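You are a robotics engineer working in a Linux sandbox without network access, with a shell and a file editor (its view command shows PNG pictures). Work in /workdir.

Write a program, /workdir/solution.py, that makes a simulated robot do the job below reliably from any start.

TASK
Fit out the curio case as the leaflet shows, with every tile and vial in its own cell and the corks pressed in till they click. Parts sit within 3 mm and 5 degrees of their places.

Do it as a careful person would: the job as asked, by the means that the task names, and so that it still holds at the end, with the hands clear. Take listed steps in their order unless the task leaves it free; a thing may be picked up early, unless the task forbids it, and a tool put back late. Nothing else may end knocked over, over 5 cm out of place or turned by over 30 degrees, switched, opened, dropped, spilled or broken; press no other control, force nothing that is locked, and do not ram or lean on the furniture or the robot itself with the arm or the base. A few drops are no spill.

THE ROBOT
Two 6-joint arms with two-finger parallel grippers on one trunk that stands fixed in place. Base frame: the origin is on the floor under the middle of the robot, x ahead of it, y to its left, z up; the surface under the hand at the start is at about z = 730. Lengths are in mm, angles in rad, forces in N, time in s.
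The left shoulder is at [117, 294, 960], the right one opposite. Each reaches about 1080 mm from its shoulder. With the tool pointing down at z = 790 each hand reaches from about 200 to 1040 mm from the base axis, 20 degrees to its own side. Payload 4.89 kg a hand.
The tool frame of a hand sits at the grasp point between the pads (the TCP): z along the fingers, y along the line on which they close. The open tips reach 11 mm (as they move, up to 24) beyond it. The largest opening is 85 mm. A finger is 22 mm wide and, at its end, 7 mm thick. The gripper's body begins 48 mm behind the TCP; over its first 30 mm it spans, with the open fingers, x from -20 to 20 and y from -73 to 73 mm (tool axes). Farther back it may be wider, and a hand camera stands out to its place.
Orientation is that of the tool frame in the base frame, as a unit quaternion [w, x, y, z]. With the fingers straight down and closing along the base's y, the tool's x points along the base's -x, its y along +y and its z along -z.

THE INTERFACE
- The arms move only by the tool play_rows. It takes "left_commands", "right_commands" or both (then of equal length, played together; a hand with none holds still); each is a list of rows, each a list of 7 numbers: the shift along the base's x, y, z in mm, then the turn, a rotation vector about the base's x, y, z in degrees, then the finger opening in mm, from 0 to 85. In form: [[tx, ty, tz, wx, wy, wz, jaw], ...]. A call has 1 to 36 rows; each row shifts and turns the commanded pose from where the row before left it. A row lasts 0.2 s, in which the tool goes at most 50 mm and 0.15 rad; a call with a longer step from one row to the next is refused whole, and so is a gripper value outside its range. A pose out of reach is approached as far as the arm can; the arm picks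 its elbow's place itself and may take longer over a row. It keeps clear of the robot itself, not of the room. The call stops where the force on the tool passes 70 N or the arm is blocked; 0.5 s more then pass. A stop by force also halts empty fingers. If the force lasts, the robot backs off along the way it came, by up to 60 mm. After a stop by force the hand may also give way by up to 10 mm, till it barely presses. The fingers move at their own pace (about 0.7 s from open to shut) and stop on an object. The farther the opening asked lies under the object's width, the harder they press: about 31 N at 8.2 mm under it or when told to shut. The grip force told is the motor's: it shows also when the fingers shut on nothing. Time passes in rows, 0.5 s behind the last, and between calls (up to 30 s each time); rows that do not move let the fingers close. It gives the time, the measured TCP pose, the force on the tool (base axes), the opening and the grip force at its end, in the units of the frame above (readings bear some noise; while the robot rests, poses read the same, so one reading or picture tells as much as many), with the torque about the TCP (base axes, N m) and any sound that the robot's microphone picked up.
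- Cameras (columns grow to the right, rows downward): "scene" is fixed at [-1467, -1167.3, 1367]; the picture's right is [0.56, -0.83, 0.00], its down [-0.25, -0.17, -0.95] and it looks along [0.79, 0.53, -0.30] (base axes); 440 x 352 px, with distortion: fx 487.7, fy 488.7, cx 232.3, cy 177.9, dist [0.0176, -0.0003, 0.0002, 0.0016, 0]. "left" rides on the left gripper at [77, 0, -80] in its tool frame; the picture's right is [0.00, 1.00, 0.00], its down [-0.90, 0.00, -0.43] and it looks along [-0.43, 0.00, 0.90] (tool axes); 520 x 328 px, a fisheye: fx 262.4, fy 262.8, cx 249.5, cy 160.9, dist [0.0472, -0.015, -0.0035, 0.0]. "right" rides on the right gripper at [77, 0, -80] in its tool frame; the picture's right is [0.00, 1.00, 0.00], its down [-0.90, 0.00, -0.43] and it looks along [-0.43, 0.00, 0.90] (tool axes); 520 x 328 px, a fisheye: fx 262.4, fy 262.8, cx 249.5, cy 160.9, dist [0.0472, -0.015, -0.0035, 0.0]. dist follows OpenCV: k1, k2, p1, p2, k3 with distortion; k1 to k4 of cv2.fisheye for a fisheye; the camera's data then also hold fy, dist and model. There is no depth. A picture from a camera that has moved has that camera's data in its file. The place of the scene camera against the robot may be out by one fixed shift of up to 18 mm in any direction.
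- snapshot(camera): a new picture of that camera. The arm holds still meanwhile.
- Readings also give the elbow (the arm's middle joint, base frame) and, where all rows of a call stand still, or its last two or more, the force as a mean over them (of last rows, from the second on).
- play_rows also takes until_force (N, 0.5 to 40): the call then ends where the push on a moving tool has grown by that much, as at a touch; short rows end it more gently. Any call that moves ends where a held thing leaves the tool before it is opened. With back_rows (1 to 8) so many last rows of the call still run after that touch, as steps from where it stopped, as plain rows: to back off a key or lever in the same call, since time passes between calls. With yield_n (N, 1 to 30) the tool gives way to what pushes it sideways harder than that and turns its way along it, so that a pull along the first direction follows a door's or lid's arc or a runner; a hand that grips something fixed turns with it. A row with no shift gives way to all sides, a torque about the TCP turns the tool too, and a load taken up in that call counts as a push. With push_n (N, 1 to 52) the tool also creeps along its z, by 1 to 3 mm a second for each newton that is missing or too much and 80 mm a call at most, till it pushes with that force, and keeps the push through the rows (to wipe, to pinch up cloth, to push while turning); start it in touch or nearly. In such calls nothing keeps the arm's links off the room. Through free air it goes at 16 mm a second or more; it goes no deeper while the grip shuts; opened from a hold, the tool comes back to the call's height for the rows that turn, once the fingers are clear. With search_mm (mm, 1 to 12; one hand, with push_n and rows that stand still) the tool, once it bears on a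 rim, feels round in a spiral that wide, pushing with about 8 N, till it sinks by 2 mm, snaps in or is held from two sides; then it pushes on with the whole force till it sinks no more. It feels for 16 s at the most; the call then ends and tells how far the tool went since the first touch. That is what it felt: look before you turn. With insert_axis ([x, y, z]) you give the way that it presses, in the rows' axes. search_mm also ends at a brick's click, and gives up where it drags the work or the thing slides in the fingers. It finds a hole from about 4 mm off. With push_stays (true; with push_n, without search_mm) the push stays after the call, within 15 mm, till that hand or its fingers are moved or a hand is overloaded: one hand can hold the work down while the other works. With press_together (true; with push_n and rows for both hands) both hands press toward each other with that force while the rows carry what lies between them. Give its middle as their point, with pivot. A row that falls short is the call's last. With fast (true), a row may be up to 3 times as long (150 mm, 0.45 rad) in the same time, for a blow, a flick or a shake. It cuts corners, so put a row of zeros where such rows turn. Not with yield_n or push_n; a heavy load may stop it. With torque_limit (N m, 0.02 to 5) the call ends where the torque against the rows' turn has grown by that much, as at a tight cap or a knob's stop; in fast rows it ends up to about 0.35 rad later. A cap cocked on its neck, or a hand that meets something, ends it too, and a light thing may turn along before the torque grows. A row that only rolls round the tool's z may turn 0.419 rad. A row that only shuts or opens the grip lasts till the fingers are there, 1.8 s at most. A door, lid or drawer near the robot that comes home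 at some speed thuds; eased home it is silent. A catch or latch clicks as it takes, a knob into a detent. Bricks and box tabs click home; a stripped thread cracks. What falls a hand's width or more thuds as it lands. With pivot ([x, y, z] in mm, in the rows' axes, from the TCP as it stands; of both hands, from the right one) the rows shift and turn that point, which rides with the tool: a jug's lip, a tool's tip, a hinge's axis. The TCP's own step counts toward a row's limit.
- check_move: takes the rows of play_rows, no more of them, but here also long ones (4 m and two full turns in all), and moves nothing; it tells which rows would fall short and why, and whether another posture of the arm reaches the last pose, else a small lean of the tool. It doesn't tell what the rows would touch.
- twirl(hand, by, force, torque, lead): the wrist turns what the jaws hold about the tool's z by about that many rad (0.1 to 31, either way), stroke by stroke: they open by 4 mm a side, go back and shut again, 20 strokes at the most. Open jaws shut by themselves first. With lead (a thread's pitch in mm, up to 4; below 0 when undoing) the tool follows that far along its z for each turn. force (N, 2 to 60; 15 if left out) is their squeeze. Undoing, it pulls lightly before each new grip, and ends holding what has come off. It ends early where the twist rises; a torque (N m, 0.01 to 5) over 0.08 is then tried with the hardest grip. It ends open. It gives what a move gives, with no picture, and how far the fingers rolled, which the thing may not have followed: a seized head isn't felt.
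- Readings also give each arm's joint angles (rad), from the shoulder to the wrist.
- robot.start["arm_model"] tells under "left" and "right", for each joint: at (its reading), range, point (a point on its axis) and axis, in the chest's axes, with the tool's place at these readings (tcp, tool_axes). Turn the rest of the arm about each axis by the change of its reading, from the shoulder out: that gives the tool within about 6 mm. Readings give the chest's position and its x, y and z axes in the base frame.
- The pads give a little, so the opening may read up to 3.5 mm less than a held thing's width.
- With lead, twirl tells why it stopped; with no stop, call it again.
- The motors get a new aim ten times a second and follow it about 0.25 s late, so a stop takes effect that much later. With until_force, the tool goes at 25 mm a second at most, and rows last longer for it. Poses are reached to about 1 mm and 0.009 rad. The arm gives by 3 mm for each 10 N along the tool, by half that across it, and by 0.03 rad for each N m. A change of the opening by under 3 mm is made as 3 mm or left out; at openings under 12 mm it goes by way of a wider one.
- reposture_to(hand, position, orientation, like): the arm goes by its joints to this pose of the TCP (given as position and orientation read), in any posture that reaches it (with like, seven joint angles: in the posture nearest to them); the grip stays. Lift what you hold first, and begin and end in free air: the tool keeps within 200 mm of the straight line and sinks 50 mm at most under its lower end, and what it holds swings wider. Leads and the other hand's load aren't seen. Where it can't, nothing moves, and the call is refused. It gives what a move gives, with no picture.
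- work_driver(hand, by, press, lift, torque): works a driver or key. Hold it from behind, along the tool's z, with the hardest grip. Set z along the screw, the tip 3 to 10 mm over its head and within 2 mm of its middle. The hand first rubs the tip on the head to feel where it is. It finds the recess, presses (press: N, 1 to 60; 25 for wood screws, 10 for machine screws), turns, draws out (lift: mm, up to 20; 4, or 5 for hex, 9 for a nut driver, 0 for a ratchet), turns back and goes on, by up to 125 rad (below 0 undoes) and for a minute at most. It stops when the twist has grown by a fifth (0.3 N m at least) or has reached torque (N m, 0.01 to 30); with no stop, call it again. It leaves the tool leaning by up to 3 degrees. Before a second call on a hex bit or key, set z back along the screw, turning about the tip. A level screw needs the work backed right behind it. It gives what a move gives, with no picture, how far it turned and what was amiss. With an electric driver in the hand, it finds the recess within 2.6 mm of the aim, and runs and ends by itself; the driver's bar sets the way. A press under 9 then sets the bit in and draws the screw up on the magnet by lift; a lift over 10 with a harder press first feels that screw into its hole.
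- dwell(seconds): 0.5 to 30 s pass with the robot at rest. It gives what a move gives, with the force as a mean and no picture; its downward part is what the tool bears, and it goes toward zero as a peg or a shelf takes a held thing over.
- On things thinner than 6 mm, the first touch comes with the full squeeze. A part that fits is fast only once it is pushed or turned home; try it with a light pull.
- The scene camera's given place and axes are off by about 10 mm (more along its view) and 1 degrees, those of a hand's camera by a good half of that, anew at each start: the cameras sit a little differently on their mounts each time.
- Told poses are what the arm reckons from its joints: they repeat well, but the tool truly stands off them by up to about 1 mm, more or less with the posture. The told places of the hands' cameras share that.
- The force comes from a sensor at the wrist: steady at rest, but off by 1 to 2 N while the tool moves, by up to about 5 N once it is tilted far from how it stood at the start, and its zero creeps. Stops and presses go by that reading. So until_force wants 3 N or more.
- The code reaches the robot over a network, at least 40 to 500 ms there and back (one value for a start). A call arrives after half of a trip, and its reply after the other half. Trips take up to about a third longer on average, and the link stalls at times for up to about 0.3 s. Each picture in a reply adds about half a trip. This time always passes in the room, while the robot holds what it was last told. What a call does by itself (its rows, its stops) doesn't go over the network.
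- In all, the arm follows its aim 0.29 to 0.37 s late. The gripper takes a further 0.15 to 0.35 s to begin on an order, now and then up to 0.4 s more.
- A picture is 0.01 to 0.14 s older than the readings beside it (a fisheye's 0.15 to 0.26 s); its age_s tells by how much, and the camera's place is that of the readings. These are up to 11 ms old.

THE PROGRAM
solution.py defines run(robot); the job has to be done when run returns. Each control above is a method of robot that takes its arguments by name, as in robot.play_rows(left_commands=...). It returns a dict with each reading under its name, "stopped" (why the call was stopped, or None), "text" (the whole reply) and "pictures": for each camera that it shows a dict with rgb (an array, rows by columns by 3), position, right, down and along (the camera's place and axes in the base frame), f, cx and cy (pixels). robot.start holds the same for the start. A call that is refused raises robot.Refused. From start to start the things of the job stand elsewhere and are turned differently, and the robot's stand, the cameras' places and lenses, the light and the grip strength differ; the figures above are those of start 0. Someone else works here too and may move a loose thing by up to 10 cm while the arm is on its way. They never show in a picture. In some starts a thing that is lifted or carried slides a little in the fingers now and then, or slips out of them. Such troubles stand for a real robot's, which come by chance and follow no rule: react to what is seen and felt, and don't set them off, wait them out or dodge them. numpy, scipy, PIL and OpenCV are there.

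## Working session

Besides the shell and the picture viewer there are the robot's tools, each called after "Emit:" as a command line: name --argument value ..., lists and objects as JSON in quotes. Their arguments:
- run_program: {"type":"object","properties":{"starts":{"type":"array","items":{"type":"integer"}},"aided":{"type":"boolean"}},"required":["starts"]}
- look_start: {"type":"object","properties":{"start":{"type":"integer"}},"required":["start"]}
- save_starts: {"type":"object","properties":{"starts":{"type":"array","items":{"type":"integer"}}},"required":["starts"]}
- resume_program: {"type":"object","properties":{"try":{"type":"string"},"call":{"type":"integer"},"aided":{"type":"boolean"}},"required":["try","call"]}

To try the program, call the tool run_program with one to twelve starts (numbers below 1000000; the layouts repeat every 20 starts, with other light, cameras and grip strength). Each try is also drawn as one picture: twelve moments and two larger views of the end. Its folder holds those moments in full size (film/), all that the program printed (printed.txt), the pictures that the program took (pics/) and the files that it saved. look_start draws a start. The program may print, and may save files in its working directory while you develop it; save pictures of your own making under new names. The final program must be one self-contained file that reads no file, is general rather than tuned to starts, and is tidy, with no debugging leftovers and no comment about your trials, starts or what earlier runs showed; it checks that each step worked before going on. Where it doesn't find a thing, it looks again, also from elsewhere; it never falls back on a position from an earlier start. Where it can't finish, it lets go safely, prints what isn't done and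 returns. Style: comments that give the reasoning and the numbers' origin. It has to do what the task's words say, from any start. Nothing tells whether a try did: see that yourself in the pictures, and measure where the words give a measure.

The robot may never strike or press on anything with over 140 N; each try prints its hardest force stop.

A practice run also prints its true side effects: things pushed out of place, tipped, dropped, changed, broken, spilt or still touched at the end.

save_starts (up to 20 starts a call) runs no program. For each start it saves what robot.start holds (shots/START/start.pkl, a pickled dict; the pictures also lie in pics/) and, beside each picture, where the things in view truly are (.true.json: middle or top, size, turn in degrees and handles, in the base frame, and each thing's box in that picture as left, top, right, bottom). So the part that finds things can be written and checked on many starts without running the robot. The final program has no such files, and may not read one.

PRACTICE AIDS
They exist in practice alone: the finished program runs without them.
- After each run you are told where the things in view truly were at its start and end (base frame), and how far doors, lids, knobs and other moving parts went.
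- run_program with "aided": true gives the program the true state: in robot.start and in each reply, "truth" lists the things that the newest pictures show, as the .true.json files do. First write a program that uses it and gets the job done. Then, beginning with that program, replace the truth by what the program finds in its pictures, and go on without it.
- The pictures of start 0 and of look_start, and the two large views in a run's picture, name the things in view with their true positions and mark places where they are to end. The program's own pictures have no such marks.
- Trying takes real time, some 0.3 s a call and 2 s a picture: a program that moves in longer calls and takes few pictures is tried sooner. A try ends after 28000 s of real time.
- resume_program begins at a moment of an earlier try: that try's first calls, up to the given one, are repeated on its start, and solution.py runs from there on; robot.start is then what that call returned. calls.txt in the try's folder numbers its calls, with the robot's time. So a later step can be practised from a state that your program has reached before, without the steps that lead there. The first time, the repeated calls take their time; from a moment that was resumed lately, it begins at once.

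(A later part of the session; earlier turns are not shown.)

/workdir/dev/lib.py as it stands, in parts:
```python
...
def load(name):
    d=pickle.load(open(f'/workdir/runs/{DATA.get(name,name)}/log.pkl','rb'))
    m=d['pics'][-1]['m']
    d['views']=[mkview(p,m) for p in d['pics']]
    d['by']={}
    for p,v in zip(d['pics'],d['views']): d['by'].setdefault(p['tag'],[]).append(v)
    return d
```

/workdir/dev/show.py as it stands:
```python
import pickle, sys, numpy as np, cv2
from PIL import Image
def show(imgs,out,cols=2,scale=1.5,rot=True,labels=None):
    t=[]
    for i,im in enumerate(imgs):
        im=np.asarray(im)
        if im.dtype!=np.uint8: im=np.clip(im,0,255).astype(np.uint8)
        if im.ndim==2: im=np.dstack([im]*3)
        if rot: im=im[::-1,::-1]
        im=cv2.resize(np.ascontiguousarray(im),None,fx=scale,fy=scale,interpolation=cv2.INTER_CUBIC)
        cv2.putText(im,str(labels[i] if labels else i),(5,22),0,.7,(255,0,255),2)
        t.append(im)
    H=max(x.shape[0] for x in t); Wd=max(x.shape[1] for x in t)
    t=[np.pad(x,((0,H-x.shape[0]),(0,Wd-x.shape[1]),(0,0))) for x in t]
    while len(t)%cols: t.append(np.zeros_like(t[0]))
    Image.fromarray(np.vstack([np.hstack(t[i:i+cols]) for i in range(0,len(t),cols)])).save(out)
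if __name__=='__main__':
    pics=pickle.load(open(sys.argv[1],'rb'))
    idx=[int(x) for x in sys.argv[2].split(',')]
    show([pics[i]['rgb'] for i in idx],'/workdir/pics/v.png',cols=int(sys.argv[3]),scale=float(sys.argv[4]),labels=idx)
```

```bash
cd /workdir; cat dev/devhead.py dev/x3.py dev/lib.py dev/t1.py
```

```text
import pickle
np.set_printoptions(suppress=True,precision=2,linewidth=200)
U=np.array([1,1,0])/2**.5; V=np.array([1,-1,0])/2**.5
def W(u,v,z): return u*U+v*V+z*UP
def uvz(p): p=np.asarray(p); return np.stack([p@U,p@V,p[...,2]],-1)
def desc(F): return f"{uvz(F[:3,3])} yaw {bearing(F[:3,0]):.2f} tilt {np.degrees(np.arccos(np.clip(F[2,2],-1,1))):.2f}"
LOG=[]; TAG=['']
_look=Hand.look
def look(self):
    rep=self.robot.snapshot(camera=self.side); p=dict(rep['pictures'][self.side])
    p.update(tcp=self.at.copy(),R=self.tool[:3,:3].copy(),gap=self.gap,tag=TAG[0],m=self.mount_error.copy(),truth=rep.get('truth'),t=self.reply['t']); LOG.append(p)
    return self.view_of(rep)
Hand.look=look
def dump(**k): pickle.dump(dict(pics=LOG,**k),open('log.pkl','wb'))
def st(hand,msg,case=None):
    r=hand.reply
    print(f"{msg:7s} uvz{uvz(hand.at)} yaw {bearing(-hand.tool[:3,0]):.2f} F{np.array([hand.force@U,hand.force@V,hand.force[2]]).round(1)} M{np.array([hand.moment@U,hand.moment@V,hand.moment[2]])} {'STOP' if r['stopped'] else ''} {r.get('sound','')}")
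def sweep(count, width):
    return width*np.array([(0,.7,1,.7,0,-.7,-1,-.7)[i%8] for i in range(1,count+1)])
def insert(hand,rim,held,half,verbose):
    """rim: divider's frame when it stands on the rim over its slots"""
    unheld=np.linalg.inv(held)
    beside=rim@pose((0,7,0))@unheld
    hand.go(moved(beside,8*UP)); hand.touch(moved(beside,-8*UP),10); hand.play([np.zeros(6)]*2)
    dz=hand.at[2]-beside[2,3]
    if verbose: st(hand,f'lvl{dz:.1f}')
    rim=moved(rim,dz*UP)
    def at(along,across,low,high):
        tilt=np.degrees(np.arcsin((high-low)/(2*half)))
        return rim@pose((half+along,across,low),turn(0,tilt,0))@pose((-half,0,0))@unheld
    hand.go(moved(hand.aim,6*UP),at(-1.5,0,2,14))
    n=20; hand.trace([at(-1.5,y,z,z+12) for y,z in zip(sweep(n,1.8),np.linspace(0,-4,n))],until_force=25)
    if verbose: st(hand,'A in')
    hit=hand.touch(at(4,0,-4,8),4)
    along=(hand.tool[:3,3]-at(0,0,-4,8)[:3,3])@rim[:3,0] if hit else 0.5
    if verbose: st(hand,f'end{along:.1f}')
    n=24; hand.trace([at(along,0,-4,z) for z in (5,2)]+[at(along,y,-4,z) for y,z in zip(sweep(n,1.8),np.linspace(0.5,-4,n))],until_force=25)
    if verbose: st(hand,'B in')
    along-=0.5
    n=24; hand.trace([at(along,0,-8,-8)]+[at(along+x,y,z,z) for x,y,z in zip(sweep(n+2,1.0)[2:],sweep(n,1.0),np.linspace(-9,-13.5,n))]+[at(along,0,-13.5,-13.5)],until_force=25)
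    st(hand,f'down{along+.5:.1f}')
def run(robot):
    hands=[Hand(robot,s) for s in ('left','right')]
    case=sockets=None; rng=np.random.default_rng(0)
    try:
        TAG[0]='find'
        hand,case,sockets=find_case(hands)
        TAG[0]='calib'
        case,views=measure_case(hand,case,sockets); print(desc(case))
        cz=case[2,3]; g=cz+MAT_Z; clear=cz+105
        free=lambda p:(np.abs(local(case,p)[...,:2])>np.add(CASE_OUT,12)).any(-1)&(p@V<940)
        parts=[Divider('l',flat_pose(0,y,FLOOR_Z,0),LONG_HALF) for y in (25,-25)]+[Divider('s',flat_pose(x,0,FLOOR_Z,90),SHORT_HALF) for x in (50,0,-50)]
        for k,part in enumerate(parts):
            TAG[0]='wide'; hand.jaw=85
            hand.travel(hand.looking_at(W(30,880,g),300,-45,-15),clear); v=hand.look()
            F=part.sightings(v,g,free)[0]
            def grip(F):
                yaw=bearing(F[:3,0]); yaw=45+wrap(yaw-45,180)
                F=flat_pose(*F[:3,3],yaw)
                return F,F@pose((0,0,9+tip_length(4)),tool_axes(0))
            F,T=grip(F); TAG[0]='pre'; hand.jaw=16
            hand.travel(moved(T,75*UP),clear); v=hand.look()
            F,share=part.fit(v,F); F,T=grip(F); print('==',k,desc(F),share)
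            hand.go(moved(T,20*UP)); hand.touch(T,5)
            hand.set_jaw(0)
            held=np.linalg.inv(hand.tool)@F
            held=pose(held[:3,3]*(1,0,1),tool_axes(0))
            goal=case@part.seat; want=45 if part.half==LONG_HALF else -45
            rim=flat_pose(*goal[:2,3],cz,want+wrap(bearing(goal[:3,0])-want,180))
            hand.travel(moved(rim@np.linalg.inv(held),12*UP),clear)
            for trial in range(4):
                e=rng.uniform(-1,1,3)*(1.2,0.8,0.25)*(trial<3); print('offset',e)
                insert(hand,rim@flat_pose(e[0],e[1],0,e[2]),held,part.half,trial==0)
                if trial<3: hand.trace([moved(hand.aim,z*UP) for z in range(3,25,3)])
            hand.set_jaw(12)
            hand.go(moved(hand.aim,20*UP)); hand.set_jaw(0)
            P=pose(rim[:3,3]+tip_length(0)*UP,hand.aim[:3,:3]); hand.touch(moved(P,-5*UP),8); hand.play([np.zeros(6)]*2); st(hand,f'press{hand.at[2]-P[2,3]:.1f}')
            hand.rise(clear); TAG[0]='done'; hand.look()
    finally: dump(case=case,sockets=sockets)
import glob, pickle, sys, time
exec(''.join(open(f).read() for f in sorted(glob.glob('/workdir/src/[a-z]_*.py'))))
from show import show
np.set_printoptions(suppress=True,precision=2,linewidth=200)
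U=np.array([1,1,0])/2**.5; V=np.array([1,-1,0])/2**.5
def W(u,v,z): return u*U+v*V+z*UP
def uvz(p): p=np.asarray(p); return np.stack([p@U,p@V,p[...,2]],-1)
def mkview(p,m=np.eye(4)): return View(p,pose(p['tcp'],p['R']),p['gap'],m)
def desc(F): return f"{uvz(F[:3,3])} yaw {bearing(F[:3,0]):.2f} tilt {np.degrees(np.arccos(np.clip(F[2,2],-1,1))):.2f}"
def overlay(view,outlines,scale=2):
    im=cv2.resize(np.clip(view.rgb,0,255).astype(np.uint8),None,fx=scale,fy=scale,interpolation=cv2.INTER_CUBIC)
    for o in outlines:
        for p in view.project(o[:,0]):
            x,y=np.round((p+.5)*scale-.5).astype(int)
            if 0<=x<im.shape[1] and 0<=y<im.shape[0]: cv2.circle(im,(x,y),1,(255,0,255),-1) if scale>2 else im.__setitem__((y,x),(255,0,255))
    return im
DATA={1:'009_start1',2:'009_start2',3:'010_start3',8:'010_start8',9:'010_start9',4:'011_start4',6:'011_start6',7:'011_start7'}
def load(name):
    d=pickle.load(open(f'/workdir/runs/{DATA.get(name,name)}/log.pkl','rb'))
    m=d['pics'][-1]['m']
    d['views']=[mkview(p,m) for p in d['pics']]
    d['by']={}
    for p,v in zip(d['pics'],d['views']): d['by'].setdefault(p['tag'],[]).append(v)
    return d
from lib import *
def ringtints(d):
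    out=[]
    for c in d['sockets']:
        pts=carry(d['case'],circle(15,(*c,SOCKET_Z))[:,0])
        out.append(tint(np.median(np.vstack([v.colours(pts) for v in d['by']['calib']]),0)))
    return out
if __name__=='__main__':
  for s in DATA:
    d=load(s); case=d['case']; g=case[2,3]+MAT_Z
    free=lambda p:(np.abs(local(case,p)[...,:2])>np.add(CASE_OUT,12)).any(-1)
    rt=ringtints(d)
    print('==',s)
    for tag in sys.argv[2].split(','):
        v=d['by'][tag][0]; t=time.time()
        k=sys.argv[1]
        C={'D':lambda:Divider.spot(v,g,free),'T':lambda:Tile.spot(v,g,free),'C':lambda:Cork.spot(v,g,free),'V':lambda:[p for c in rt for p in Vial.spot(v,g,free,c)]}[k]()
        out=[]
        for p in C:
            p.fit(v); q=uvz(p.frame[:3,3]); out.append((round(q[0]/40),q[1],f"{q[0]:.1f},{q[1]:.1f}"+(f",{wrap(bearing(p.frame[:3,0])-45,90):.1f}" if k in 'DT' else '')+f"[{p.share*100:.0f}]"))
        print(tag,*[o[2] for o in sorted(out)],f'{time.time()-t:.1f}s')
```

```bash
cd /workdir; cat runs/014_start1/printed.txt | cut -c1-170; ls runs/014_start1 runs/013_start1; cat dev/show.py
```

```text
[285.72 804.8  764.43] yaw -135.04 tilt 0.00
== 0 [ 23.83 871.12 740.43] yaw 44.95 tilt 0.00 0.6590909090909091
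offset [ 0.33 -0.37 -0.23]
lvl0.0  uvz[286.8 823.5 797.9] yaw 44.41 F[-0.   0.1  0.7] M[0.04 0.06 0.05]  
A in    uvz[286.87 830.07 800.  ] yaw 44.96 F[ 0.  -0.3  0.5] M[-0.02  0.01  0.01]  
end0.6  uvz[289.07 830.43 800.2 ] yaw 44.97 F[-1.1 -0.3  0. ] M[-0.01 -0.06  0.02] STOP 
B in    uvz[286.87 829.65 792.9 ] yaw 44.67 F[-3.6 -0.8  0.2] M[ 0.01 -0.16  0.09]  
down0.6 uvz[287.16 830.07 784.2 ] yaw 44.77 F[-3.3 -0.7  1.6] M[ 0.04 -0.04  0.11]  
offset [-1.16  0.5   0.21]
down-1.0 uvz[284.33 829.22 787.9 ] yaw 45.28 F[-1.3 -0.7  9.2] M[ 0.04 -0.24  0.  ]  
offset [0.26 0.37 0.02]
down0.9 uvz[287.44 829.22 783.7 ] yaw 45.03 F[-0.4  0.1 -0.2] M[ 0.04 -0.01  0.02]  
offset [ 0.  0. -0.]
down1.2 uvz[287.3  830.36 784.8 ] yaw 44.92 F[-0.7 -0.5  0.1] M[0.01 0.01 0.06]  
press-0.1 uvz[287.01 829.51 788.7 ] yaw 44.92 F[-0.1 -0.1  0.6] M[0.06 0.03 0.03]  
== 1 [ 23.45 908.36 740.43] yaw 44.98 tilt 0.00 0.740909090909091
offset [ 0.86 -0.75  0.11]
lvl-0.1 uvz[285.88 773.5  798.  ] yaw 44.77 F[ 0.4 -0.1  0.9] M[-0.01  0.01  0.04]  
A in    uvz[286.73 780.29 800.4 ] yaw 45.29 F[-0.  -0.4 -0.4] M[-0.04  0.01  0.03]  
end-0.2 uvz[288.22 780.65 800.6 ] yaw 45.34 F[-1.3 -0.  -0.2] M[-0.01  0.02  0.02] STOP 
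B in    uvz[286.31 780.72 793.9 ] yaw 45.18 F[-3.9 -1.1  0.3] M[ 0.01 -0.01  0.02]  
down-0.2 uvz[286.1  780.65 784.2 ] yaw 45.18 F[-0.9 -0.4  0.2] M[-0.03  0.03  0.  ]  
offset [-0.78  0.58  0.02]
down1.3 uvz[285.88 778.88 784.  ] yaw 45.03 F[-0.4  0.2 -1. ] M[-0.1  -0.03  0.04]  
offset [-0.48 -0.12 -0.24]
down1.1 uvz[286.17 780.15 785.2 ] yaw 44.92 F[-0.9 -0.2 -0.3] M[-0.02  0.08  0.03]  
offset [-0.  0.  0.]
down0.6 uvz[286.02 780.29 784.6 ] yaw 45.03 F[-3.6 -0.2  0.3] M[-0.01  0.05  0.02]  
press0.0 uvz[286.1  780.36 788.8 ] yaw 45.03 F[-0.4 -0.   0.6] M[-0.02  0.08  0.02]  
== 2 [ 24.06 760.23 740.43] yaw 44.85 tilt 0.00 0.7443181818181818
offset [ 0.28 -0.19  0.25]
lvl0.0  uvz[243.03 804.9  797.6 ] yaw -45.03 F[0.  0.1 0.3] M[ 0.06 -0.    0.01]  
A in    uvz[235.11 806.46 799.4 ] yaw -44.80 F[ 0.2 -0.2 -0.4] M[-0.01  0.02  0.04]  
end0.9  uvz[235.4 809.  799.6] yaw -44.80 F[ 0.2 -1.8 -0.7] M[-0.01  0.06  0.05] STOP 
B in    uvz[235.25 806.17 793.9 ] yaw -44.56 F[ 1.1 -1.   0.1] M[ 0.03  0.1  -0.1 ]  
down0.9 uvz[235.33 806.24 783.7 ] yaw -44.77 F[ 0.4 -0.9  0.2] M[ 0.03  0.08 -0.03]  
offset [1.15 0.3  0.08]
down0.1 uvz[235.61 806.24 784.4 ] yaw -45.03 F[-0.2 -2.6  0.1] M[ 0.04  0.01 -0.01]  
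offset [ 0.45 -0.18 -0.18]
down0.7 uvz[235.4  806.17 783.8 ] yaw -45.03 F[-0.3 -0.1 -0.2] M[-0.    0.11  0.04]  
offset [ 0.  0. -0.]
down1.3 uvz[235.47 806.24 783.9 ] yaw -44.92 F[-0.2 -1.  -0.4] M[-0.02  0.04  0.  ]  
press-0.1 uvz[235.68 806.03 788.7 ] yaw -44.92 F[-0.6 -0.7  0.1] M[-0.11  0.06  0.03]  
== 3 [ 24.03 797.47 740.43] yaw 44.86 tilt 0.00 0.8863636363636364
offset [-0.03  0.62  0.22]
lvl-0.2 uvz[293.45 804.55 797.9 ] yaw -44.92 F[-0.6 -0.4  0.4] M[-0.05  0.15  0.03]  
A in    uvz[286.31 806.03 799.6 ] yaw -44.82 F[-0.5 -0.  -0.8] M[ 0.01  0.11 -0.01]  
end1.0  uvz[286.24 808.51 799.5 ] yaw -44.82 F[-0.4 -1.6 -0.5] M[-0.06  0.11  0.03] STOP 
B in    uvz[285.6  806.17 793.9 ] yaw -45.03 F[-1.7 -3.8  0.6] M[ 0.04  0.08 -0.08]  
down1.0 uvz[285.81 805.82 784.9 ] yaw -44.77 F[-0.9 -0.8 -0.9] M[-0.01  0.15  0.04]  
offset [-0.34  0.11 -0.09]
down1.3 uvz[285.6  805.89 784.6 ] yaw -45.13 F[-0.8 -2.3 -0.1] M[-0.01  0.06  0.01]  
offset [ 0.23 -0.26 -0.05]
down0.9 uvz[285.18 805.75 784.1 ] yaw -45.03 F[-0.4 -1.1 -0.7] M[-0.05  0.12  0.03]  
offset [ 0. -0.  0.]
down1.2 uvz[285.67 806.1  784.4 ] yaw -45.18 F[-0.5 -0.8 -0.6] M[-0.04  0.13  0.03]  
press0.0 uvz[285.67 805.25 788.8 ] yaw -45.18 F[-0.7 -0.1  0.9] M[-0.07  0.11  0.  ]  
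== 4 [ 23.93 834.49 740.43] yaw 44.99 tilt 0.00 0.7045454545454546
offset [-1.    0.53  0.14]
lvl0.3  uvz[343.65 803.84 798.  ] yaw -44.92 F[-0.8 -0.6  0.3] M[-0.1   0.17  0.02]  
A in    uvz[336.94 804.48 800.  ] yaw -44.81 F[ 0.2 -0.2  1.4] M[-0.11  0.16  0.04]  
end-1.7 uvz[336.72 804.69 800.1 ] yaw -44.81 F[ 0.1 -1.   0.4] M[-0.01  0.16  0.04] STOP 
B in    uvz[335.52 802.5  795.3 ] yaw -44.92 F[0.  0.2 5. ] M[ 0.35  0.12 -0.01]  
down-1.7 uvz[335.81 802.64 789.8 ] yaw -44.92 F[-1.9 -0.3 11.2] M[0.59 0.13 0.04]  
offset [-0.63  0.6  -0.22]
down1.3 uvz[335.95 805.61 784.2 ] yaw -45.18 F[-1.1 -1.6  0.3] M[-0.07  0.16  0.02]  
offset [-0.39 -0.56 -0.02]
down1.2 uvz[335.38 805.89 784.2 ] yaw -45.13 F[-0.5 -1.3 -0.4] M[-0.08  0.18  0.08]  
offset [ 0. -0. -0.]
down0.8 uvz[334.96 805.75 784.6 ] yaw -45.03 F[-0.8 -1.  -0.4] M[-0.04  0.15  0.04]  
press0.0 uvz[336.51 805.04 788.8 ] yaw -45.03 F[-1.2 -0.3  0. ] M[-0.07  0.21  0.02]  
runs/013_start1:
calls.txt
film
film.png
log.pkl
pics
printed.txt
solution.py

runs/014_start1:
calls.txt
film
film.png
log.pkl
pics
printed.txt
solution.py
import pickle, sys, numpy as np, cv2
from PIL import Image
def show(imgs,out,cols=2,scale=1.5,rot=True,labels=None):
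    t=[]
    for i,im in enumerate(imgs):
        im=np.asarray(im)
        if im.dtype!=np.uint8: im=np.clip(im,0,255).astype(np.uint8)
        if im.ndim==2: im=np.dstack([im]*3)
        if rot: im=im[::-1,::-1]
        im=cv2.resize(np.ascontiguousarray(im),None,fx=scale,fy=scale,interpolation=cv2.INTER_CUBIC)
        cv2.putText(im,str(labels[i] if labels else i),(5,22),0,.7,(255,0,255),2)
        t.append(im)
    H=max(x.shape[0] for x in t); Wd=max(x.shape[1] for x in t)
    t=[np.pad(x,((0,H-x.shape[0]),(0,Wd-x.shape[1]),(0,0))) for x in t]
    while len(t)%cols: t.append(np.zeros_like(t[0]))
    Image.fromarray(np.vstack([np.hstack(t[i:i+cols]) for i in range(0,len(t),cols)])).save(out)
if __name__=='__main__':
    pics=pickle.load(open(sys.argv[1],'rb'))
    idx=[int(x) for x in sys.argv[2].split(',')]
    show([pics[i]['rgb'] for i in idx],'/workdir/pics/v.png',cols=int(sys.argv[3]),scale=float(sys.argv[4]),labels=idx)
```

```bash
cd /workdir/dev; python3 -c "
from lib import *
d=load(1)
show([np.uint8(d['by'][t][0].rgb) for t in ('wideL','wideR','leaf2','tile','vial','cork')],'/workdir/pics/a.png') if True else 0
"; ls /workdir/pics | head -30
```

```text
a.png
m0.png
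m10.png
m15.png
m5.png
v.png
v1.png
```

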